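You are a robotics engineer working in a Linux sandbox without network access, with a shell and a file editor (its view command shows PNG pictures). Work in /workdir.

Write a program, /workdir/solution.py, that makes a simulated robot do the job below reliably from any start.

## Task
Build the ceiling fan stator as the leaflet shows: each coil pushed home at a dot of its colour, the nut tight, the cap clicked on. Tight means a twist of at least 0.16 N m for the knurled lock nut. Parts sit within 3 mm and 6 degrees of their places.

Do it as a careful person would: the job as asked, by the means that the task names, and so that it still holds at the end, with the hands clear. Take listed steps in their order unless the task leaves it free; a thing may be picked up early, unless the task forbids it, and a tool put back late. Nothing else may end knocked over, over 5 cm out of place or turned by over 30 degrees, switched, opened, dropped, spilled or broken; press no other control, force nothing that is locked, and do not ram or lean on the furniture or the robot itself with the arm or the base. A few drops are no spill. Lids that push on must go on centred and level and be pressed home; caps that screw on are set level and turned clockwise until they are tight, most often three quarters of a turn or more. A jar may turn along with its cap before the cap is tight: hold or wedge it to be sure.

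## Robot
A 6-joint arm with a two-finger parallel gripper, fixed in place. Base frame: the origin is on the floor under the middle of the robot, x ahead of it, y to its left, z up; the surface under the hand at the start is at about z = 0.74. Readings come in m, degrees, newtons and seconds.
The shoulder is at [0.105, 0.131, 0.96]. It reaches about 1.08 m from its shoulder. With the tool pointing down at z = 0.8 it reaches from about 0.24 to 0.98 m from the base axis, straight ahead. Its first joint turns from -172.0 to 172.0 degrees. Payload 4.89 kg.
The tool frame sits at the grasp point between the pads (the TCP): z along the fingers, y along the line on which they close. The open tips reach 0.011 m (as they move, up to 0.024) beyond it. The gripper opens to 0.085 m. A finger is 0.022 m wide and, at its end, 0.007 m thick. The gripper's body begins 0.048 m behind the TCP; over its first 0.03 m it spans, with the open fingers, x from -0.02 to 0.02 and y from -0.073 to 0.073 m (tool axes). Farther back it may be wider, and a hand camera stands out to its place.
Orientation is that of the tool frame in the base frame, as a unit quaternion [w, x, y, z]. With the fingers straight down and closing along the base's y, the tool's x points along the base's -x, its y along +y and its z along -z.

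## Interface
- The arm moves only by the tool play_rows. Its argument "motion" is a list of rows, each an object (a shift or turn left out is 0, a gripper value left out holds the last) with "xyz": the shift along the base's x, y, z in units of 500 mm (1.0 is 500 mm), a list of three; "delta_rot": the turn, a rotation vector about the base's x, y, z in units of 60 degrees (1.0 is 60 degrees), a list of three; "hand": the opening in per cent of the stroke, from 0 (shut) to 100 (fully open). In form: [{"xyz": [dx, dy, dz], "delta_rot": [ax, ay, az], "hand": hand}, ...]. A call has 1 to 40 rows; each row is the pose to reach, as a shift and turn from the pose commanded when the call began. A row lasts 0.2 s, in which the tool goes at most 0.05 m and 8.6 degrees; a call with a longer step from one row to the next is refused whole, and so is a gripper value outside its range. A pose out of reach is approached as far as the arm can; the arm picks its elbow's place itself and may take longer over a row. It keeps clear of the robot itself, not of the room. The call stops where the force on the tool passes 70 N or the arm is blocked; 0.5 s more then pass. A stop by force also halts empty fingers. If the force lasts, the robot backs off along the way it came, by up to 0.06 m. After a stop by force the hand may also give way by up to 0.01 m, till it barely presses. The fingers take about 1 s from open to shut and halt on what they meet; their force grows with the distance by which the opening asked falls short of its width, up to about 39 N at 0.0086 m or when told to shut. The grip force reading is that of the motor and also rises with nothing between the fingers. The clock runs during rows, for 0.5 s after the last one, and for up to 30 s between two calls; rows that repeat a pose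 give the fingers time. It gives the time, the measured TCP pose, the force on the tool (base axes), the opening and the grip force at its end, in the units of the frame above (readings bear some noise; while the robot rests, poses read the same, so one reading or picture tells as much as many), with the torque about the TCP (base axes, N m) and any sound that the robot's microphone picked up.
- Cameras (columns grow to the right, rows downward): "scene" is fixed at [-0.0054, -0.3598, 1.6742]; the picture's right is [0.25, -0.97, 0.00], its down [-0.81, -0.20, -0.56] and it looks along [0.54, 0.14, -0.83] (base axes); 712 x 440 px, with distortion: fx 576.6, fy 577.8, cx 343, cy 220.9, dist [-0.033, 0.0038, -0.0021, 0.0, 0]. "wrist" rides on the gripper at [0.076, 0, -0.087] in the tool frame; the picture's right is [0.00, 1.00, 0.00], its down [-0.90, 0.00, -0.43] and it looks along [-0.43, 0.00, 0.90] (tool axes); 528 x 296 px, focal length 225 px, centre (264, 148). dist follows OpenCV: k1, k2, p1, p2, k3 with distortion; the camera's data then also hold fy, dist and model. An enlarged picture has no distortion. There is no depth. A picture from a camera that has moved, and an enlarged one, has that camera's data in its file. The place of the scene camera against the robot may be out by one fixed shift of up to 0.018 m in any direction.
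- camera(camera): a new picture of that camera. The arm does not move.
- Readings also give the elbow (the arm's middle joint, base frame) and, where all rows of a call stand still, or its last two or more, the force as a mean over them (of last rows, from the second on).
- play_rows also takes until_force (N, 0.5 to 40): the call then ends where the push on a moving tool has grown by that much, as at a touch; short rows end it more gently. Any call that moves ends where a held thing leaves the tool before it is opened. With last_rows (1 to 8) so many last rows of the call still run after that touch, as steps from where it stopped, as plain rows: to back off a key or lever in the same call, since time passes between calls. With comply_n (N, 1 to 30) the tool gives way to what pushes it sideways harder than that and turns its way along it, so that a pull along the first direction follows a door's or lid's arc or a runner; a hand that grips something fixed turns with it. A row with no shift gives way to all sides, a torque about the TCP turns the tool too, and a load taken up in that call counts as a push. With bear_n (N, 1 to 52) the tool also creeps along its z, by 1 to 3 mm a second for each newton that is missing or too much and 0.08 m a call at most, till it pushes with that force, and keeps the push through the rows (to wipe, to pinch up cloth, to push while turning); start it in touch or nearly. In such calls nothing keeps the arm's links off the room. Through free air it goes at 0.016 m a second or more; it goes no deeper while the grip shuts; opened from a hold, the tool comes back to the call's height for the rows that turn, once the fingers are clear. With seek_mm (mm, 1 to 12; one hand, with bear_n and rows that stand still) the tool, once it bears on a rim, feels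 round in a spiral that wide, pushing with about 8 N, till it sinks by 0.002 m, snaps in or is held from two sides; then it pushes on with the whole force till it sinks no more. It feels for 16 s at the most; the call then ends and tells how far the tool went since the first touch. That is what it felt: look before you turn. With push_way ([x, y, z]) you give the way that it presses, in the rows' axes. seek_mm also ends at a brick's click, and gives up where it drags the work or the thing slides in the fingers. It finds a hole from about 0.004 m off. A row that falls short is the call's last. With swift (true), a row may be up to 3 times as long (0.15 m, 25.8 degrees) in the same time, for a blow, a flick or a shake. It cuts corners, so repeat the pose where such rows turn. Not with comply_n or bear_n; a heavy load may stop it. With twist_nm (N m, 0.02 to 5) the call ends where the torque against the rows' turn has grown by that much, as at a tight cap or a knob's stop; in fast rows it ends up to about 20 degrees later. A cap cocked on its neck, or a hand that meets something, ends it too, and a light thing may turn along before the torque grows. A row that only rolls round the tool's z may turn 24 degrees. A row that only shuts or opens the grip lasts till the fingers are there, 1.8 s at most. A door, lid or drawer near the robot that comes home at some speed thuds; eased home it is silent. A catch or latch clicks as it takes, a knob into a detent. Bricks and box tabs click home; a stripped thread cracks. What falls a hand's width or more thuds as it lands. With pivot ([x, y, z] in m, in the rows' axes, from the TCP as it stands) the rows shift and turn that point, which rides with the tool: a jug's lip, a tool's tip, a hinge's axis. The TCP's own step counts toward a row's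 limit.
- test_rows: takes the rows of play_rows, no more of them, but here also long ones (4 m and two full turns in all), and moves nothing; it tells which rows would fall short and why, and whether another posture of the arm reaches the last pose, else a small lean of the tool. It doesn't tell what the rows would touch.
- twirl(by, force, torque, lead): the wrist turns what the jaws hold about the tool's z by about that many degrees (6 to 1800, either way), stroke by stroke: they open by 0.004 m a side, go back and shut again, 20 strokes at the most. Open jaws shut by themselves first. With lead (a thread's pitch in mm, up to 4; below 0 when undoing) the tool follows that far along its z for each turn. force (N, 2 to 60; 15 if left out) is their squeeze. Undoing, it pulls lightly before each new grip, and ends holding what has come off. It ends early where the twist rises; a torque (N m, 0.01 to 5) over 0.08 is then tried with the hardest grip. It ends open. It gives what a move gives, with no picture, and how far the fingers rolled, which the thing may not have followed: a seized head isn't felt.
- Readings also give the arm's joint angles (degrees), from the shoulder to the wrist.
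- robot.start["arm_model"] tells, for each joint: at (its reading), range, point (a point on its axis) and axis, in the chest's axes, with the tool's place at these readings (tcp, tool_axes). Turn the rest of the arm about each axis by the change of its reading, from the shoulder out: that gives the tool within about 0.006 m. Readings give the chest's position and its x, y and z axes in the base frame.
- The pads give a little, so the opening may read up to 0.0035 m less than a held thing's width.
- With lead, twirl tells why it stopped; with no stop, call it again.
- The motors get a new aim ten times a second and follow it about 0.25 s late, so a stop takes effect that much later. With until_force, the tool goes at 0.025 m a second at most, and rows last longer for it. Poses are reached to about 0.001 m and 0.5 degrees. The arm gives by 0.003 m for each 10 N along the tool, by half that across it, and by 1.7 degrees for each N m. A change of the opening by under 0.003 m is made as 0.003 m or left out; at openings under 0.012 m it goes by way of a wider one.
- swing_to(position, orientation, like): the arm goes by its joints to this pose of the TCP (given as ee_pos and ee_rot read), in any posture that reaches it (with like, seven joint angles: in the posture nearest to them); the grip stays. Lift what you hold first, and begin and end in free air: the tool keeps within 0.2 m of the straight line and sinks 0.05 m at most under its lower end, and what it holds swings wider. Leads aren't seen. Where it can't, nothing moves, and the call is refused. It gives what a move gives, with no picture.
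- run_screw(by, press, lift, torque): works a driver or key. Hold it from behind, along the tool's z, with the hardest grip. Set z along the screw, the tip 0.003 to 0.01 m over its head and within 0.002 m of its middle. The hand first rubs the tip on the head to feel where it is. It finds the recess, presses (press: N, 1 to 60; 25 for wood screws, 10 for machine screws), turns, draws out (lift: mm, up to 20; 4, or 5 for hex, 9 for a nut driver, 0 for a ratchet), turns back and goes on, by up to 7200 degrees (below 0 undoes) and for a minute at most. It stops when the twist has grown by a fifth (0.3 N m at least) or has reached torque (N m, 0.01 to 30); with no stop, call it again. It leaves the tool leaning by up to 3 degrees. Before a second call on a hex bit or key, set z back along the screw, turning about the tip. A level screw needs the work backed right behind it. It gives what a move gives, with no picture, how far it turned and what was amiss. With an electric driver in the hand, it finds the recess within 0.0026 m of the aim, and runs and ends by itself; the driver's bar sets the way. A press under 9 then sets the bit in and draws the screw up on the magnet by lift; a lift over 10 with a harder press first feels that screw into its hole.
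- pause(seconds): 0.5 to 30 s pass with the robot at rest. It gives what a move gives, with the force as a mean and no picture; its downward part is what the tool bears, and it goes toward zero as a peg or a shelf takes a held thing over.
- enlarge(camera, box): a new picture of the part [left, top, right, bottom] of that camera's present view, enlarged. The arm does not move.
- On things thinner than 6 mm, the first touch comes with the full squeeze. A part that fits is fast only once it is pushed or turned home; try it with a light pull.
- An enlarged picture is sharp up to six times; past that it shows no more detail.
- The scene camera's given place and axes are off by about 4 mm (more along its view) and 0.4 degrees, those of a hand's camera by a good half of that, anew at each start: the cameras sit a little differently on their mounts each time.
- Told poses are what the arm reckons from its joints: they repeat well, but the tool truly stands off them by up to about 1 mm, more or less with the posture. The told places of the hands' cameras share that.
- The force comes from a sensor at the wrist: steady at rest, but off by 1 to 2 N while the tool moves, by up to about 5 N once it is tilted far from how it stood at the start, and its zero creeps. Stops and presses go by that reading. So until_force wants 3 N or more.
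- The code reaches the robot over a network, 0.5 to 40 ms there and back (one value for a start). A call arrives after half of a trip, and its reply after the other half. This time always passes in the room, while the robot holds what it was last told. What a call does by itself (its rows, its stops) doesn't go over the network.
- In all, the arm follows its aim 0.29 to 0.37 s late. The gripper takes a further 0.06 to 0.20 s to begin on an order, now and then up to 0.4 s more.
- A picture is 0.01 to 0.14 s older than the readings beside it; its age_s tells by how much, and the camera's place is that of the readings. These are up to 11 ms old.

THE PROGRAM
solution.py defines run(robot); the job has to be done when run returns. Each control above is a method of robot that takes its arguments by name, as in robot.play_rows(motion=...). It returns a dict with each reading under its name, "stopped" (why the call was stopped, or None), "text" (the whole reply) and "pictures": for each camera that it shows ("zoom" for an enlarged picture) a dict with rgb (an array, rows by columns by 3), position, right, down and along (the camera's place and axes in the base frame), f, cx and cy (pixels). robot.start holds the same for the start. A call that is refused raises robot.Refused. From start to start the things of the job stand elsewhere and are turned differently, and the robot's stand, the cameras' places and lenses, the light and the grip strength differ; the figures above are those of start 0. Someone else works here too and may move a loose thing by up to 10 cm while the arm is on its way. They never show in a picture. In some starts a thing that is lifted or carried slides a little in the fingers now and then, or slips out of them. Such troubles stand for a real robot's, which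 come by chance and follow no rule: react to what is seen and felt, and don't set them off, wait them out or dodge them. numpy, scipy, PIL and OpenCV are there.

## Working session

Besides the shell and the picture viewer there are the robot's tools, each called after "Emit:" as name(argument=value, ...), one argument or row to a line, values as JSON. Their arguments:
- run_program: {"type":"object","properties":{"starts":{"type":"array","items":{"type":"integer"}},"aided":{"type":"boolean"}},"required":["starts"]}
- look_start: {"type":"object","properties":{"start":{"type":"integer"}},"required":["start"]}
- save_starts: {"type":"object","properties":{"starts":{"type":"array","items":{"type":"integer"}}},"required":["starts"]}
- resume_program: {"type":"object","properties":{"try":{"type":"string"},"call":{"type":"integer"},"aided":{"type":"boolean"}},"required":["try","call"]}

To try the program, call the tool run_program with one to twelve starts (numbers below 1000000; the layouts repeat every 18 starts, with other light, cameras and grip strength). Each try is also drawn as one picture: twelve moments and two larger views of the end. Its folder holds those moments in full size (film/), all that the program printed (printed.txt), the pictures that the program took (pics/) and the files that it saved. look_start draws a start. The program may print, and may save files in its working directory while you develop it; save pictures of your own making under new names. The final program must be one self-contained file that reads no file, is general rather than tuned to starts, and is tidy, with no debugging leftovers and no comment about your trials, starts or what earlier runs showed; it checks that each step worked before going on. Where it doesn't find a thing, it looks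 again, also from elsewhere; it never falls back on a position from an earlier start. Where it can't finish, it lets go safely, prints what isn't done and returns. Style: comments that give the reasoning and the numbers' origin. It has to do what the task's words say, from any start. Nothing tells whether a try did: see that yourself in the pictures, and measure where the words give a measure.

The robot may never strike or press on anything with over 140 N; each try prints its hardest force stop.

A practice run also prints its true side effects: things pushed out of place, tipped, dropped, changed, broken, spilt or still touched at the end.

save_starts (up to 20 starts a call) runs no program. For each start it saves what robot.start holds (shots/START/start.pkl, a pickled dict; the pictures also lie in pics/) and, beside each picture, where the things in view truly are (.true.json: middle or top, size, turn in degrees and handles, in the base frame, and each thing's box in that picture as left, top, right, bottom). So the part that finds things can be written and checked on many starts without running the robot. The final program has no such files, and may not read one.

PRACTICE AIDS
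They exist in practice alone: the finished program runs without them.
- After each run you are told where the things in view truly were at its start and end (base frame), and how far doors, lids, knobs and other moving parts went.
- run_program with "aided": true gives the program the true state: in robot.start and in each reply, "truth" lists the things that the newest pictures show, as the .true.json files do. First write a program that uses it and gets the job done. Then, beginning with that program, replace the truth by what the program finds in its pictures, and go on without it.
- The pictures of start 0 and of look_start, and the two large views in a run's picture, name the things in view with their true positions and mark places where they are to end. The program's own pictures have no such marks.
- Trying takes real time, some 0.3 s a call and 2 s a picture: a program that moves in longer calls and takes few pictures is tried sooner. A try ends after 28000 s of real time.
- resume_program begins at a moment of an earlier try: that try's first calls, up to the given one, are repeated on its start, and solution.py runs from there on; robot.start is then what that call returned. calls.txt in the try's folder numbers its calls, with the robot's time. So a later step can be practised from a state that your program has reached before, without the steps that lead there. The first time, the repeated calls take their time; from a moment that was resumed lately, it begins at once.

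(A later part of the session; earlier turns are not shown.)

Emit:
run_program(
  starts=[60,70,65,66,59,69,68,55,52,56,64,61],
  aided=true,
)

```text
start 60: the program ran to its end; ended at 1498 s after 894 calls; force stops 0; side effects: none; picture: runs/024_start60/film.png
truly, at the start (base frame, m): red coil middle [0.96, -0.206, 0.766], turned 128.0 degrees; red coil middle [0.976, -0.17, 0.766], turned -45.0 degrees; yellow coil middle [0.989, -0.098, 0.766], turned 84.0 degrees; yellow coil middle [0.888, -0.191, 0.766], turned -8.0 degrees; blue coil middle [0.841, 0.063, 0.754], turned 100.0 degrees; blue coil middle [0.999, -0.026, 0.751], turned -166.0 degrees; red coil middle [0.786, 0.013, 0.754], turned -59.0 degrees; red coil middle [0.933, -0.127, 0.766], turned -135.0 degrees; yellow coil middle [0.852, -0.124, 0.766], turned -45.0 degrees; yellow coil middle [0.891, -0.085, 0.766], turned -45.0 degrees; blue coil middle [1.015, -0.131, 0.766], turned -45.0 degrees; blue coil middle [0.718, -0.051, 0.751], turned -122.0 degrees; joint cup middle [0.737, -0.424, 0.757], turned 161.0 degrees; shaft spacer middle [0.595, -0.309, 0.762], turned -126.0 degrees; shaft bearing middle [0.665, -0.341, 0.757], turned 148.0 degrees; fibre washer middle [0.569, -0.449, 0.763], turned -135.0 degrees
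truly, at the end (base frame, m): red coil middle [0.73, -0.318, 0.809], turned -135.0 degrees; red coil middle [0.787, -0.219, 0.809], turned -105.0 degrees; yellow coil middle [0.813, -0.318, 0.809], turned 135.0 degrees; yellow coil middle [0.756, -0.219, 0.809], turned -75.0 degrees; blue coil middle [0.828, -0.261, 0.809], turned -165.0 degrees; blue coil middle [0.828, -0.292, 0.809], turned -15.0 degrees; red coil middle [0.756, -0.333, 0.809], turned -105.0 degrees; red coil middle [0.813, -0.234, 0.809], turned 45.0 degrees; yellow coil middle [0.73, -0.234, 0.809], turned -45.0 degrees; yellow coil middle [0.786, -0.333, 0.809], turned 105.0 degrees; blue coil middle [0.714, -0.261, 0.809], turned -15.0 degrees; blue coil middle [0.714, -0.291, 0.809], turned -165.0 degrees; joint cup middle [0.771, -0.277, 0.821], turned 174.0 degrees; shaft spacer middle [0.771, -0.276, 0.829], turned -111.0 degrees; shaft bearing middle [0.771, -0.276, 0.844], turned 117.0 degrees; fibre washer middle [0.771, -0.276, 0.87], turned -103.0 degrees
191 Trying again: the part slipped out of the fingers
291 Trying again: the part slipped out of the fingers
313 Trying again: the part slipped out of the fingers
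379 Trying again: the part slipped out of the fingers
499 Trying again: the part slipped out of the fingers
851 Trying again: the part slipped out of the fingers
891 Gave up: the washer stays 13.3 mm off its seat. Not done: washer, nut, cap, last check

start 70: the program ran to its end; ended at 1471 s after 935 calls; force stops 0; side effects: none; picture: runs/024_start70/film.png
truly, at the start (base frame, m): red coil middle [0.826, -0.199, 0.766], turned 36.0 degrees; red coil middle [0.879, -0.176, 0.766], turned -97.0 degrees; yellow coil middle [0.905, -0.048, 0.766], turned 1.0 degrees; yellow coil middle [0.772, -0.132, 0.766], turned -78.0 degrees; blue coil middle [0.738, 0.098, 0.754], turned -87.0 degrees; blue coil middle [0.846, 0.001, 0.766], turned -89.0 degrees; red coil middle [0.709, 0.03, 0.766], turned 9.0 degrees; red coil middle [0.844, -0.091, 0.766], turned -168.0 degrees; yellow coil middle [0.727, -0.105, 0.766], turned 28.0 degrees; yellow coil middle [0.785, -0.049, 0.766], turned -45.0 degrees; blue coil middle [0.919, -0.132, 0.766], turned -3.0 degrees; blue coil middle [0.675, -0.033, 0.766], turned 114.0 degrees; joint cup middle [0.522, -0.358, 0.757], turned 79.0 degrees; shaft spacer middle [0.452, -0.497, 0.751], turned 134.0 degrees; shaft bearing middle [0.366, -0.388, 0.755], turned 17.0 degrees; fibre washer middle [0.463, -0.414, 0.763], turned -135.0 degrees
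truly, at the end (base frame, m): red coil middle [0.707, -0.199, 0.809], turned -135.0 degrees; red coil middle [0.681, -0.184, 0.809], turned -105.0 degrees; yellow coil middle [0.68, -0.298, 0.809], turned 105.0 degrees; yellow coil middle [0.706, -0.283, 0.809], turned -45.0 degrees; blue coil middle [0.722, -0.226, 0.809], turned -165.0 degrees; blue coil middle [0.722, -0.257, 0.809], turned 165.0 degrees; red coil middle [0.649, -0.297, 0.809], turned 75.0 degrees; red coil middle [0.623, -0.282, 0.809], turned 45.0 degrees; yellow coil middle [0.651, -0.183, 0.809], turned -75.0 degrees; yellow coil middle [0.624, -0.198, 0.809], turned -45.0 degrees; blue coil middle [0.608, -0.255, 0.809], turned 15.0 degrees; blue coil middle [0.608, -0.225, 0.809], turned 165.0 degrees; joint cup middle [0.665, -0.241, 0.821], turned 93.0 degrees; shaft spacer middle [0.665, -0.241, 0.829], turned 58.0 degrees; shaft bearing middle [0.365, -0.387, 0.757], turned -45.0 degrees; fibre washer middle [0.463, -0.414, 0.763], turned -135.0 degrees
270 Trying again: the coil does not go onto its tooth
300 Trying again: the fingers did not close on the yellow coil
592 Trying again: the part slipped out of the fingers
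626 Trying again: the part slipped out of the fingers
715 Trying again: a finger met something on its way down
734 Trying again: the fingers did not close on the bearing
932 Gave up: no loose bearing is to be seen. Not done: bearing, washer, nut, cap, last check

start 65: the program ran to its end; ended at 1648 s after 848 calls; force stops 0; side effects: none; picture: runs/024_start65/film.png
truly, at the start (base frame, m): red coil middle [0.921, -0.293, 0.766], turned 38.0 degrees; red coil middle [0.976, -0.241, 0.766], turned -45.0 degrees; yellow coil middle [1.037, -0.14, 0.751], turned 147.0 degrees; yellow coil middle [0.894, -0.237, 0.766], turned -135.0 degrees; blue coil middle [0.84, -0.013, 0.754], turned -166.0 degrees; blue coil middle [0.917, -0.148, 0.766], turned -27.0 degrees; red coil middle [0.845, -0.13, 0.766], turned -1.0 degrees; red coil middle [0.933, -0.198, 0.766], turned -135.0 degrees; yellow coil middle [0.822, -0.222, 0.766], turned 6.0 degrees; yellow coil middle [0.877, -0.176, 0.766], turned -60.0 degrees; blue coil middle [1.063, -0.169, 0.751], turned 131.0 degrees; blue coil middle [0.752, -0.105, 0.754], turned -79.0 degrees; joint cup middle [0.682, -0.542, 0.757], turned -64.0 degrees; shaft spacer middle [0.503, -0.511, 0.762], turned -151.0 degrees; shaft bearing middle [0.713, -0.454, 0.757], turned 85.0 degrees; fibre washer middle [0.569, -0.52, 0.763], turned -135.0 degrees
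truly, at the end (base frame, m): red coil middle [0.813, -0.305, 0.809], turned -135.0 degrees; red coil middle [0.755, -0.404, 0.809], turned 75.0 degrees; yellow coil middle [0.812, -0.389, 0.809], turned -45.0 degrees; yellow coil middle [0.73, -0.305, 0.809], turned 135.0 degrees; blue coil middle [0.828, -0.362, 0.809], turned 165.0 degrees; blue coil middle [0.714, -0.331, 0.809], turned -15.0 degrees; red coil middle [0.729, -0.388, 0.809], turned 45.0 degrees; red coil middle [0.787, -0.29, 0.809], turned 75.0 degrees; yellow coil middle [0.757, -0.29, 0.809], turned 105.0 degrees; yellow coil middle [0.786, -0.404, 0.809], turned 105.0 degrees; blue coil middle [0.828, -0.332, 0.809], turned -165.0 degrees; blue coil middle [0.714, -0.362, 0.809], turned -165.0 degrees; joint cup middle [0.772, -0.347, 0.821], turned -55.0 degrees; shaft spacer middle [0.772, -0.347, 0.829], turned -82.0 degrees; shaft bearing middle [0.771, -0.347, 0.844], turned 134.0 degrees; knurled lock nut middle [0.771, -0.347, 0.858], turned 158.0 degrees
670 Trying again: the part slipped out of the fingers
739 Trying again: the part slipped out of the fingers
845 The stator is built.

start 66: the program ran to its end; ended at 1350 s after 844 calls; force stops 0; side effects: none; picture: runs/024_start66/film.png
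truly, at the start (base frame, m): red coil middle [0.865, -0.232, 0.766], turned -89.0 degrees; red coil middle [0.922, -0.19, 0.766], turned -142.0 degrees; yellow coil middle [0.885, -0.08, 0.766], turned -10.0 degrees; yellow coil middle [0.824, -0.166, 0.766], turned -135.0 degrees; blue coil middle [0.765, -0.002, 0.766], turned -122.0 degrees; blue coil middle [0.844, -0.054, 0.766], turned -136.0 degrees; red coil middle [0.778, -0.043, 0.766], turned -135.0 degrees; red coil middle [0.863, -0.127, 0.766], turned -135.0 degrees; yellow coil middle [0.781, -0.124, 0.766], turned -45.0 degrees; yellow coil middle [0.82, -0.085, 0.766], turned -45.0 degrees; blue coil middle [0.944, -0.131, 0.766], turned -45.0 degrees; blue coil middle [0.694, 0.005, 0.751], turned -124.0 degrees; joint cup middle [0.643, -0.393, 0.757], turned -55.0 degrees; shaft spacer middle [0.551, -0.47, 0.762], turned -120.0 degrees; shaft bearing middle [0.527, -0.528, 0.757], turned -149.0 degrees; fibre washer middle [0.498, -0.449, 0.763], turned -135.0 degrees
truly, at the end (base frame, m): red coil middle [0.742, -0.234, 0.809], turned -135.0 degrees; red coil middle [0.658, -0.318, 0.809], turned -135.0 degrees; yellow coil middle [0.741, -0.318, 0.809], turned -45.0 degrees; yellow coil middle [0.685, -0.219, 0.809], turned 105.0 degrees; blue coil middle [0.643, -0.291, 0.809], turned -165.0 degrees; blue coil middle [0.643, -0.26, 0.809], turned 165.0 degrees; red coil middle [0.684, -0.333, 0.809], turned 75.0 degrees; red coil middle [0.716, -0.219, 0.809], turned 75.0 degrees; yellow coil middle [0.659, -0.234, 0.809], turned -45.0 degrees; yellow coil middle [0.715, -0.333, 0.809], turned 105.0 degrees; blue coil middle [0.757, -0.292, 0.809], turned 165.0 degrees; blue coil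 middle [0.757, -0.261, 0.809], turned -165.0 degrees; joint cup middle [0.7, -0.276, 0.821], turned 2.0 degrees; shaft spacer middle [0.701, -0.276, 0.829], turned -103.0 degrees; shaft bearing middle [0.7, -0.276, 0.844], turned -19.0 degrees; fibre washer middle [0.61, -0.462, 0.753], turned 180.0 degrees
487 Trying again: the part slipped out of the fingers
587 Trying again: the part slipped out of the fingers
611 Trying again: the fingers did not close on the washer
630 Trying again: the fingers did not close on the washer
649 Trying again: the fingers did not close on the washer
668 Trying again: the fingers did not close on the washer
688 Trying again: the fingers did not close on the washer
707 Trying again: the fingers did not close on the washer
726 Trying again: the fingers did not close on the washer
745 Trying again: the fingers did not close on the washer
765 Trying again: the fingers did not close on the washer
784 Trying again: the fingers did not close on the washer
803 Trying again: the fingers did not close on the washer
822 Trying again: the fingers did not close on the washer
841 Trying again: the fingers did not close on the washer
841 Gave up: the fingers did not close on the washer. Not done: washer, nut, cap, last check

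start 59: the program ran to its end; ended at 1592 s after 796 calls; force stops 0; side effects: none; picture: runs/024_start59/film.png
truly, at the start (base frame, m): red coil middle [0.843, -0.376, 0.766], turned 113.0 degrees; red coil middle [0.925, -0.347, 0.766], turned 23.0 degrees; yellow coil middle [0.902, -0.23, 0.766], turned -135.0 degrees; yellow coil middle [0.812, -0.328, 0.766], turned -149.0 degrees; blue coil middle [0.776, -0.125, 0.766], turned -14.0 degrees; blue coil middle [0.884, -0.174, 0.766], turned 172.0 degrees; red coil middle [0.687, -0.153, 0.751], turned -95.0 degrees; red coil middle [0.863, -0.269, 0.766], turned -135.0 degrees; yellow coil middle [0.727, -0.266, 0.766], turned 32.0 degrees; yellow coil middle [0.82, -0.226, 0.766], turned -45.0 degrees; blue coil middle [1.0, -0.251, 0.751], turned -179.0 degrees; blue coil middle [0.69, -0.218, 0.766], turned -159.0 degrees; joint cup middle [0.578, -0.562, 0.757], turned 179.0 degrees; shaft spacer middle [0.505, -0.653, 0.762], turned -171.0 degrees; shaft bearing middle [0.554, -0.447, 0.757], turned -82.0 degrees; fibre washer middle [0.498, -0.591, 0.763], turned -135.0 degrees
truly, at the end (base frame, m): red coil middle [0.742, -0.376, 0.809], turned 45.0 degrees; red coil middle [0.659, -0.459, 0.809], turned -135.0 degrees; yellow coil middle [0.742, -0.459, 0.809], turned 135.0 degrees; yellow coil middle [0.686, -0.36, 0.809], turned 105.0 degrees; blue coil middle [0.643, -0.432, 0.809], turned 15.0 degrees; blue coil middle [0.757, -0.433, 0.809], turned 165.0 degrees; red coil middle [0.685, -0.474, 0.809], turned -105.0 degrees; red coil middle [0.716, -0.36, 0.809], turned 75.0 degrees; yellow coil middle [0.659, -0.375, 0.809], turned -45.0 degrees; yellow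 coil middle [0.715, -0.474, 0.809], turned 105.0 degrees; blue coil middle [0.757, -0.402, 0.809], turned -165.0 degrees; blue coil middle [0.644, -0.401, 0.809], turned 165.0 degrees; joint cup middle [0.701, -0.417, 0.821], turned -165.0 degrees; shaft spacer middle [0.701, -0.417, 0.829], turned -156.0 degrees; shaft bearing middle [0.701, -0.417, 0.844], turned -88.0 degrees; knurled lock nut middle [0.7, -0.417, 0.858], turned -116.0 degrees
392 Trying again: the part slipped out of the fingers
560 Trying again: the part slipped out of the fingers
649 Trying again: the part slipped out of the fingers
793 The stator is built.

start 69: the program ran to its end; ended at 1560 s after 805 calls; force stops 0; side effects: none; picture: runs/024_start69/film.png
truly, at the start (base frame, m): red coil middle [0.911, -0.276, 0.766], turned -34.0 degrees; red coil middle [0.944, -0.234, 0.766], turned 118.0 degrees; yellow coil middle [0.955, -0.124, 0.766], turned 126.0 degrees; yellow coil middle [0.859, -0.202, 0.766], turned -135.0 degrees; blue coil middle [0.848, 0.004, 0.766], turned 179.0 degrees; blue coil middle [0.931, -0.07, 0.766], turned -78.0 degrees; red coil middle [0.735, -0.03, 0.751], turned -124.0 degrees; red coil middle [0.899, -0.176, 0.766], turned 136.0 degrees; yellow coil middle [0.798, -0.161, 0.766], turned 138.0 degrees; yellow coil middle [0.885, -0.101, 0.766], turned 141.0 degrees; blue coil middle [0.996, -0.182, 0.766], turned 121.0 degrees; blue coil middle [0.706, -0.086, 0.754], turned -72.0 degrees; joint cup middle [0.631, -0.463, 0.757], turned 40.0 degrees; shaft spacer middle [0.485, -0.472, 0.762], turned 119.0 degrees; shaft bearing middle [0.593, -0.39, 0.757], turned 56.0 degrees; fibre washer middle [0.534, -0.484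, 0.763], turned -135.0 degrees
truly, at the end (base frame, m): red coil middle [0.777, -0.269, 0.809], turned -135.0 degrees; red coil middle [0.694, -0.353, 0.809], turned -135.0 degrees; yellow coil middle [0.777, -0.353, 0.809], turned 135.0 degrees; yellow coil middle [0.694, -0.269, 0.809], turned 135.0 degrees; blue coil middle [0.678, -0.326, 0.809], turned -165.0 degrees; blue coil middle [0.793, -0.296, 0.809], turned -165.0 degrees; red coil middle [0.72, -0.368, 0.809], turned 75.0 degrees; red coil middle [0.751, -0.254, 0.809], turned 75.0 degrees; yellow coil middle [0.721, -0.254, 0.809], turned 105.0 degrees; yellow coil middle [0.75, -0.368, 0.809], turned -75.0 degrees; blue coil middle [0.679, -0.295, 0.809], turned 165.0 degrees; blue coil middle [0.792, -0.327, 0.809], turned -15.0 degrees; joint cup middle [0.735, -0.311, 0.821], turned 50.0 degrees; shaft spacer middle [0.735, -0.311, 0.829], turned 166.0 degrees; shaft bearing middle [0.736, -0.311, 0.844], turned 68.0 degrees; knurled lock nut middle [0.735, -0.311, 0.859], turned -116.0 degrees
569 Trying again: the part slipped out of the fingers
628 Trying again: the part slipped out of the fingers
735 Trying again: the part slipped out of the fingers
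802 The stator is built.

start 68: the program ran to its end; ended at 1780 s after 970 calls; force stops 0; side effects: none; picture: runs/024_start68/film.png
truly, at the start (base frame, m): red coil middle [0.777, -0.247, 0.766], turned 161.0 degrees; red coil middle [0.799, -0.205, 0.766], turned -45.0 degrees; yellow coil middle [0.811, -0.1, 0.766], turned 128.0 degrees; yellow coil middle [0.716, -0.185, 0.766], turned 40.0 degrees; blue coil middle [0.726, 0.04, 0.751], turned -74.0 degrees; blue coil middle [0.753, -0.081, 0.766], turned -45.0 degrees; red coil middle [0.66, -0.028, 0.766], turned 13.0 degrees; red coil middle [0.767, -0.137, 0.766], turned -90.0 degrees; yellow coil middle [0.65, -0.151, 0.766], turned 77.0 degrees; yellow coil middle [0.714, -0.12, 0.766], turned -45.0 degrees; blue coil middle [0.845, -0.13, 0.766], turned -70.0 degrees; blue coil middle [0.622, -0.102, 0.766], turned -98.0 degrees; joint cup middle [0.558, -0.459, 0.757], turned -144.0 degrees; shaft spacer middle [0.388, -0.418, 0.762], turned 169.0 degrees; shaft bearing middle [0.499, -0.378, 0.757], turned 116.0 degrees; fibre washer middle [0.392, -0.484, 0.763], turned -135.0 degrees
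truly, at the end (base frame, m): red coil middle [0.551, -0.354, 0.809], turned 45.0 degrees; red coil middle [0.634, -0.27, 0.809], turned -135.0 degrees; yellow coil middle [0.634, -0.354, 0.809], turned 135.0 degrees; yellow coil middle [0.551, -0.27, 0.809], turned -45.0 degrees; blue coil middle [0.649, -0.297, 0.809], turned -165.0 degrees; blue coil middle [0.535, -0.296, 0.809], turned -15.0 degrees; red coil middle [0.577, -0.369, 0.809], turned 75.0 degrees; red coil middle [0.608, -0.255, 0.809], turned -105.0 degrees; yellow coil middle [0.577, -0.255, 0.809], turned 105.0 degrees; yellow coil middle [0.607, -0.369, 0.809], turned 105.0 degrees; blue coil middle [0.535, -0.327, 0.809], turned 15.0 degrees; blue coil middle [0.649, -0.327, 0.809], turned 165.0 degrees; joint cup middle [0.592, -0.312, 0.821], turned -98.0 degrees; shaft spacer middle [0.593, -0.312, 0.829], turned -173.0 degrees; shaft bearing middle [0.593, -0.312, 0.844], turned -170.0 degrees; knurled lock nut middle [0.592, -0.312, 0.858], turned -109.0 degrees
70 Trying again: the fingers did not close on the red coil
329 Trying again: the part slipped out of the fingers
375 Trying again: the part slipped out of the fingers
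464 Trying again: the part slipped out of the fingers
536 Trying again: the part slipped out of the fingers
647 Trying again: the coil does not go onto its tooth
891 Trying again: the part slipped out of the fingers
967 The stator is built.

start 55: the program ran to its end; ended at 1650 s after 887 calls; force stops 0; side effects: none; picture: runs/024_start55/film.png
truly, at the start (base frame, m): red coil middle [0.749, -0.183, 0.766], turned -90.0 degrees; red coil middle [0.799, -0.135, 0.766], turned -45.0 degrees; yellow coil middle [0.795, -0.053, 0.766], turned -135.0 degrees; yellow coil middle [0.718, -0.131, 0.766], turned -135.0 degrees; blue coil middle [0.668, 0.093, 0.754], turned 73.0 degrees; blue coil middle [0.753, -0.011, 0.766], turned -45.0 degrees; red coil middle [0.655, 0.035, 0.766], turned 142.0 degrees; red coil middle [0.732, -0.087, 0.766], turned -31.0 degrees; yellow coil middle [0.675, -0.089, 0.766], turned -45.0 degrees; yellow coil middle [0.709, -0.023, 0.766], turned -5.0 degrees; blue coil middle [0.883, -0.056, 0.751], turned 170.0 degrees; blue coil middle [0.613, -0.086, 0.766], turned -149.0 degrees; joint cup middle [0.484, -0.485, 0.757], turned 165.0 degrees; shaft spacer middle [0.452, -0.377, 0.762], turned -159.0 degrees; shaft bearing middle [0.472, -0.312, 0.757], turned -82.0 degrees; fibre washer middle [0.392, -0.414, 0.763], turned -135.0 degrees
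truly, at the end (base frame, m): red coil middle [0.636, -0.2, 0.809], turned -135.0 degrees; red coil middle [0.552, -0.283, 0.809], turned 45.0 degrees; yellow coil middle [0.636, -0.283, 0.809], turned 135.0 degrees; yellow coil middle [0.579, -0.184, 0.809], turned 105.0 degrees; blue coil middle [0.651, -0.257, 0.809], turned -15.0 degrees; blue coil middle [0.537, -0.256, 0.809], turned 15.0 degrees; red coil middle [0.578, -0.298, 0.809], turned -105.0 degrees; red coil middle [0.61, -0.184, 0.809], turned -105.0 degrees; yellow coil middle [0.553, -0.199, 0.809], turned -45.0 degrees; yellow coil middle [0.609, -0.298, 0.809], turned 105.0 degrees; blue coil middle [0.651, -0.226, 0.809], turned -165.0 degrees; blue coil middle [0.537, -0.226, 0.809], turned 165.0 degrees; joint cup middle [0.594, -0.241, 0.821], turned -127.0 degrees; shaft spacer middle [0.594, -0.241, 0.829], turned -106.0 degrees; shaft bearing middle [0.594, -0.241, 0.844], turned -112.0 degrees; knurled lock nut middle [0.594, -0.241, 0.858], turned 6.0 degrees
483 Trying again: the part slipped out of the fingers
542 Trying again: the part slipped out of the fingers
675 Trying again: the part slipped out of the fingers
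884 The stator is built.

start 52: the program ran to its end; ended at 1745 s after 971 calls; force stops 0; side effects: none; picture: runs/024_start52/film.png
truly, at the start (base frame, m): red coil middle [0.826, -0.2, 0.766], turned 36.0 degrees; red coil middle [0.879, -0.176, 0.766], turned -97.0 degrees; yellow coil middle [0.905, -0.048, 0.766], turned 1.0 degrees; yellow coil middle [0.772, -0.132, 0.766], turned -78.0 degrees; blue coil middle [0.738, 0.097, 0.754], turned -87.0 degrees; blue coil middle [0.846, 0.001, 0.766], turned -89.0 degrees; red coil middle [0.709, 0.03, 0.766], turned 9.0 degrees; red coil middle [0.844, -0.091, 0.766], turned -168.0 degrees; yellow coil middle [0.727, -0.105, 0.766], turned 28.0 degrees; yellow coil middle [0.785, -0.05, 0.766], turned -45.0 degrees; blue coil middle [0.919, -0.132, 0.766], turned -3.0 degrees; blue coil middle [0.675, -0.033, 0.766], turned 114.0 degrees; joint cup middle [0.522, -0.358, 0.757], turned 79.0 degrees; shaft spacer middle [0.452, -0.497, 0.751], turned 134.0 degrees; shaft bearing middle [0.366, -0.388, 0.755], turned 17.0 degrees; fibre washer middle [0.463, -0.414, 0.763], turned -135.0 degrees
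truly, at the end (base frame, m): red coil middle [0.707, -0.199, 0.809], turned -135.0 degrees; red coil middle [0.681, -0.184, 0.809], turned -105.0 degrees; yellow coil middle [0.706, -0.283, 0.809], turned -45.0 degrees; yellow coil middle [0.623, -0.199, 0.809], turned -45.0 degrees; blue coil middle [0.722, -0.226, 0.809], turned 15.0 degrees; blue coil middle [0.722, -0.257, 0.809], turned 165.0 degrees; red coil middle [0.623, -0.282, 0.809], turned 45.0 degrees; red coil middle [0.649, -0.298, 0.809], turned -105.0 degrees; yellow coil middle [0.65, -0.184, 0.809], turned -75.0 degrees; yellow coil middle [0.68, -0.298, 0.809], turned 105.0 degrees; blue coil middle [0.608, -0.256, 0.809], turned 15.0 degrees; blue coil middle [0.608, -0.225, 0.809], turned 165.0 degrees; joint cup middle [0.665, -0.241, 0.821], turned 28.0 degrees; shaft spacer middle [0.665, -0.241, 0.829], turned 178.0 degrees; shaft bearing middle [0.665, -0.241, 0.844], turned -167.0 degrees; knurled lock nut middle [0.665, -0.241, 0.858], turned -29.0 degrees
105 Trying again: the fingers did not close on the red coil
471 Trying again: the part slipped out of the fingers
703 Trying again: the part slipped out of the fingers
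729 Trying again: the fingers did not close on the washer
749 Trying again: the fingers did not close on the washer
768 Trying again: the fingers did not close on the washer
787 Trying again: the fingers did not close on the washer
807 Trying again: the fingers did not close on the washer
830 Trying again: the part slipped out of the fingers
968 The stator is built.

start 56: the program ran to its end; ended at 1358 s after 687 calls; force stops 0; side effects: none; picture: runs/024_start56/film.png
truly, at the start (base frame, m): red coil middle [0.901, -0.157, 0.766], turned 105.0 degrees; red coil middle [0.885, -0.097, 0.766], turned -79.0 degrees; yellow coil middle [0.94, 0.039, 0.751], turned -34.0 degrees; yellow coil middle [0.812, -0.129, 0.766], turned -78.0 degrees; blue coil middle [0.799, 0.092, 0.766], turned 126.0 degrees; blue coil middle [0.859, 0.025, 0.766], turned -45.0 degrees; red coil middle [0.732, 0.043, 0.766], turned -71.0 degrees; red coil middle [0.863, -0.034, 0.766], turned 178.0 degrees; yellow coil middle [0.781, -0.053, 0.766], turned -45.0 degrees; yellow coil middle [0.82, -0.014, 0.766], turned -45.0 degrees; blue coil middle [0.962, -0.101, 0.766], turned -75.0 degrees; blue coil middle [0.749, 0.003, 0.766], turned 39.0 degrees; joint cup middle [0.62, -0.418, 0.757], turned -31.0 degrees; shaft spacer middle [0.579, -0.277, 0.762], turned 18.0 degrees; shaft bearing middle [0.551, -0.325, 0.757], turned -135.0 degrees; fibre washer middle [0.498, -0.378, 0.763], turned -135.0 degrees
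truly, at the end (base frame, m): red coil middle [0.742, -0.164, 0.809], turned 45.0 degrees; red coil middle [0.716, -0.148, 0.809], turned -105.0 degrees; yellow coil middle [0.742, -0.247, 0.809], turned -45.0 degrees; yellow coil middle [0.686, -0.148, 0.809], turned -75.0 degrees; blue coil middle [0.758, -0.191, 0.809], turned 15.0 degrees; blue coil middle [0.643, -0.22, 0.809], turned 15.0 degrees; red coil middle [0.685, -0.262, 0.809], turned 75.0 degrees; red coil middle [0.659, -0.247, 0.809], turned -135.0 degrees; yellow coil middle [0.659, -0.163, 0.809], turned -45.0 degrees; yellow coil middle [0.715, -0.262, 0.809], turned 105.0 degrees; blue coil middle [0.757, -0.221, 0.809], turned -15.0 degrees; blue coil middle [0.644, -0.189, 0.809], turned -15.0 degrees; joint cup middle [0.7, -0.206, 0.821], turned -16.0 degrees; shaft spacer middle [0.701, -0.206, 0.829], turned 94.0 degrees; shaft bearing middle [0.701, -0.205, 0.844], turned -119.0 degrees; knurled lock nut middle [0.701, -0.205, 0.859], turned -17.0 degrees
133 Trying again: the part slipped out of the fingers
684 The stator is built.

start 64: the program ran to its end; ended at 583 s after 381 calls; force stops 0; side effects: cf coil6 on the floor; picture: runs/024_start64/film.png
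truly, at the start (base frame, m): red coil middle [0.824, -0.163, 0.766], turned -59.0 degrees; red coil middle [0.87, -0.135, 0.766], turned -45.0 degrees; yellow coil middle [0.88, -0.077, 0.766], turned -9.0 degrees; yellow coil middle [0.788, -0.131, 0.766], turned -135.0 degrees; blue coil middle [0.732, 0.105, 0.751], turned -123.0 degrees; blue coil middle [0.824, -0.011, 0.766], turned -45.0 degrees; red coil middle [0.709, 0.06, 0.754], turned 86.0 degrees; red coil middle [0.827, -0.092, 0.766], turned -135.0 degrees; yellow coil middle [0.746, -0.089, 0.766], turned -45.0 degrees; yellow coil middle [0.785, -0.05, 0.766], turned -45.0 degrees; blue coil middle [0.951, -0.1, 0.766], turned -126.0 degrees; blue coil middle [0.706, -0.002, 0.766], turned -143.0 degrees; joint cup middle [0.561, -0.46, 0.757], turned -166.0 degrees; shaft spacer middle [0.616, -0.376, 0.762], turned 36.0 degrees; shaft bearing middle [0.544, -0.306, 0.757], turned -59.0 degrees; fibre washer middle [0.463, -0.414, 0.763], turned -135.0 degrees
truly, at the end (base frame, m): red coil middle [0.707, -0.199, 0.809], turned -135.0 degrees; red coil middle [0.623, -0.282, 0.809], turned 45.0 degrees; yellow coil middle [0.88, -0.077, 0.766], turned -9.0 degrees; yellow coil middle [0.788, -0.131, 0.766], turned -135.0 degrees; blue coil middle [0.732, 0.105, 0.751], turned -123.0 degrees; blue coil middle [0.824, -0.011, 0.766], turned -45.0 degrees; red coil middle [0.681, -0.184, 0.809], turned 75.0 degrees; yellow coil middle [0.746, -0.089, 0.766], turned -45.0 degrees; yellow coil middle [0.785, -0.05, 0.766], turned -45.0 degrees; blue coil middle [0.951, -0.1, 0.766], turned -126.0 degrees; blue coil middle [0.706, -0.002, 0.766], turned -143.0 degrees; joint cup middle [0.561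, -0.46, 0.757], turned -166.0 degrees; shaft spacer middle [0.616, -0.376, 0.762], turned 36.0 degrees; shaft bearing middle [0.544, -0.306, 0.757], turned -59.0 degrees; fibre washer middle [0.463, -0.414, 0.763], turned -135.0 degrees; knurled lock nut middle [0.455, -0.28, 0.758], turned -47.0 degrees
81 Trying again: the part slipped out of the fingers
123 Trying again: the fingers did not close on the red coil
177 Trying again: the part slipped out of the fingers
378 Gave up: no loose red coil is to be seen. Not done: red coil on tooth 8, yellow coil on to

start 61: the program ran to its end; ended at 1532 s after 942 calls; force stops 0; side effects: none; picture: runs/024_start61/film.png
truly, at the start (base frame, m): red coil middle [0.89, -0.305, 0.766], turned -112.0 degrees; red coil middle [0.905, -0.24, 0.766], turned -45.0 degrees; yellow coil middle [0.961, -0.133, 0.751], turned -47.0 degrees; yellow coil middle [0.789, -0.243, 0.766], turned -45.0 degrees; blue coil middle [0.854, -0.069, 0.766], turned 121.0 degrees; blue coil middle [0.859, -0.117, 0.766], turned -45.0 degrees; red coil middle [0.776, -0.145, 0.766], turned -132.0 degrees; red coil middle [0.863, -0.198, 0.766], turned -135.0 degrees; yellow coil middle [0.781, -0.194, 0.766], turned -45.0 degrees; yellow coil middle [0.82, -0.156, 0.766], turned -45.0 degrees; blue coil middle [0.95, -0.257, 0.766], turned -95.0 degrees; blue coil middle [0.706, -0.129, 0.766], turned -140.0 degrees; joint cup middle [0.665, -0.479, 0.757], turned -130.0 degrees; shaft spacer middle [0.61, -0.518, 0.762], turned -111.0 degrees; shaft bearing middle [0.588, -0.439, 0.757], turned 161.0 degrees; fibre washer middle [0.499, -0.52, 0.763], turned -135.0 degrees
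truly, at the end (base frame, m): red coil middle [0.742, -0.305, 0.809], turned -135.0 degrees; red coil middle [0.659, -0.388, 0.809], turned 45.0 degrees; yellow coil middle [0.742, -0.389, 0.809], turned 135.0 degrees; yellow coil middle [0.686, -0.29, 0.809], turned -75.0 degrees; blue coil middle [0.758, -0.332, 0.809], turned -165.0 degrees; blue coil middle [0.757, -0.363, 0.809], turned 165.0 degrees; red coil middle [0.684, -0.403, 0.809], turned -105.0 degrees; red coil middle [0.716, -0.29, 0.809], turned 75.0 degrees; yellow coil middle [0.659, -0.305, 0.809], turned -45.0 degrees; yellow coil middle [0.715, -0.404, 0.809], turned 105.0 degrees; blue coil middle [0.643, -0.362, 0.809], turned 15.0 degrees; blue coil middle [0.644, -0.331, 0.809], turned 165.0 degrees; joint cup middle [0.701, -0.347, 0.821], turned -94.0 degrees; shaft spacer middle [0.701, -0.347, 0.829], turned -90.0 degrees; shaft bearing middle [0.701, -0.347, 0.844], turned -146.0 degrees; fibre washer middle [0.539, -0.471, 0.753], turned -98.0 degrees
78 Trying again: the fingers did not close on the red coil
441 Trying again: the part slipped out of the fingers
669 Trying again: the part slipped out of the fingers
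694 Trying again: the fingers did not close on the washer
713 Trying again: the fingers did not close on the washer
732 Trying again: the fingers did not close on the washer
751 Trying again: the fingers did not close on the washer
770 Trying again: the fingers did not close on the washer
789 Trying again: the fingers did not close on the washer
808 Trying again: the fingers did not close on the washer
828 Trying again: the fingers did not close on the washer
863 Trying again: the fingers did not close on the washer
882 Trying again: the fingers did not close on the washer
901 Trying again: the fingers did not close on the washer
920 Trying again: the fingers did not close on the washer
939 Trying again: the fingers did not close on the washer
939 Gave up: the fingers did not close on the washer. Not done: washer, nut, cap, last check
```

```bash
cd /workdir && ls && ls runs | tail -20 && wc -l src/* && grep -c 'leant\|blocked' runs/024*/log.txt
```

```text
build.sh
dev
pics
runs
shots
solution.py
src
start0
021_start64
021_start65
021_start66
021_start68
021_start69
021_start70
021_start72
023_start70
024_start52
024_start55
024_start56
024_start59
024_start60
024_start61
024_start64
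024_start65
024_start66
024_start68
024_start69
024_start70
   23 src/00_head.py
   73 src/10_geometry.py
   74 src/20_picture.py
   87 src/30_stator.py
   61 src/32_bench.py
  350 src/34_parts.py
  184 src/40_arm.py
  107 src/50_eyes.py
  247 src/60_plan.py
  178 src/70_bench.py
  386 src/80_build.py
   11 src/90_run.py
 1781 total
runs/024_start52/log.txt:0
runs/024_start55/log.txt:0
runs/024_start56/log.txt:0
runs/024_start59/log.txt:0
runs/024_start60/log.txt:0
runs/024_start61/log.txt:0
runs/024_start64/log.txt:0
runs/024_start65/log.txt:0
runs/024_start66/log.txt:0
runs/024_start68/log.txt:0
runs/024_start69/log.txt:0
runs/024_start70/log.txt:0
```

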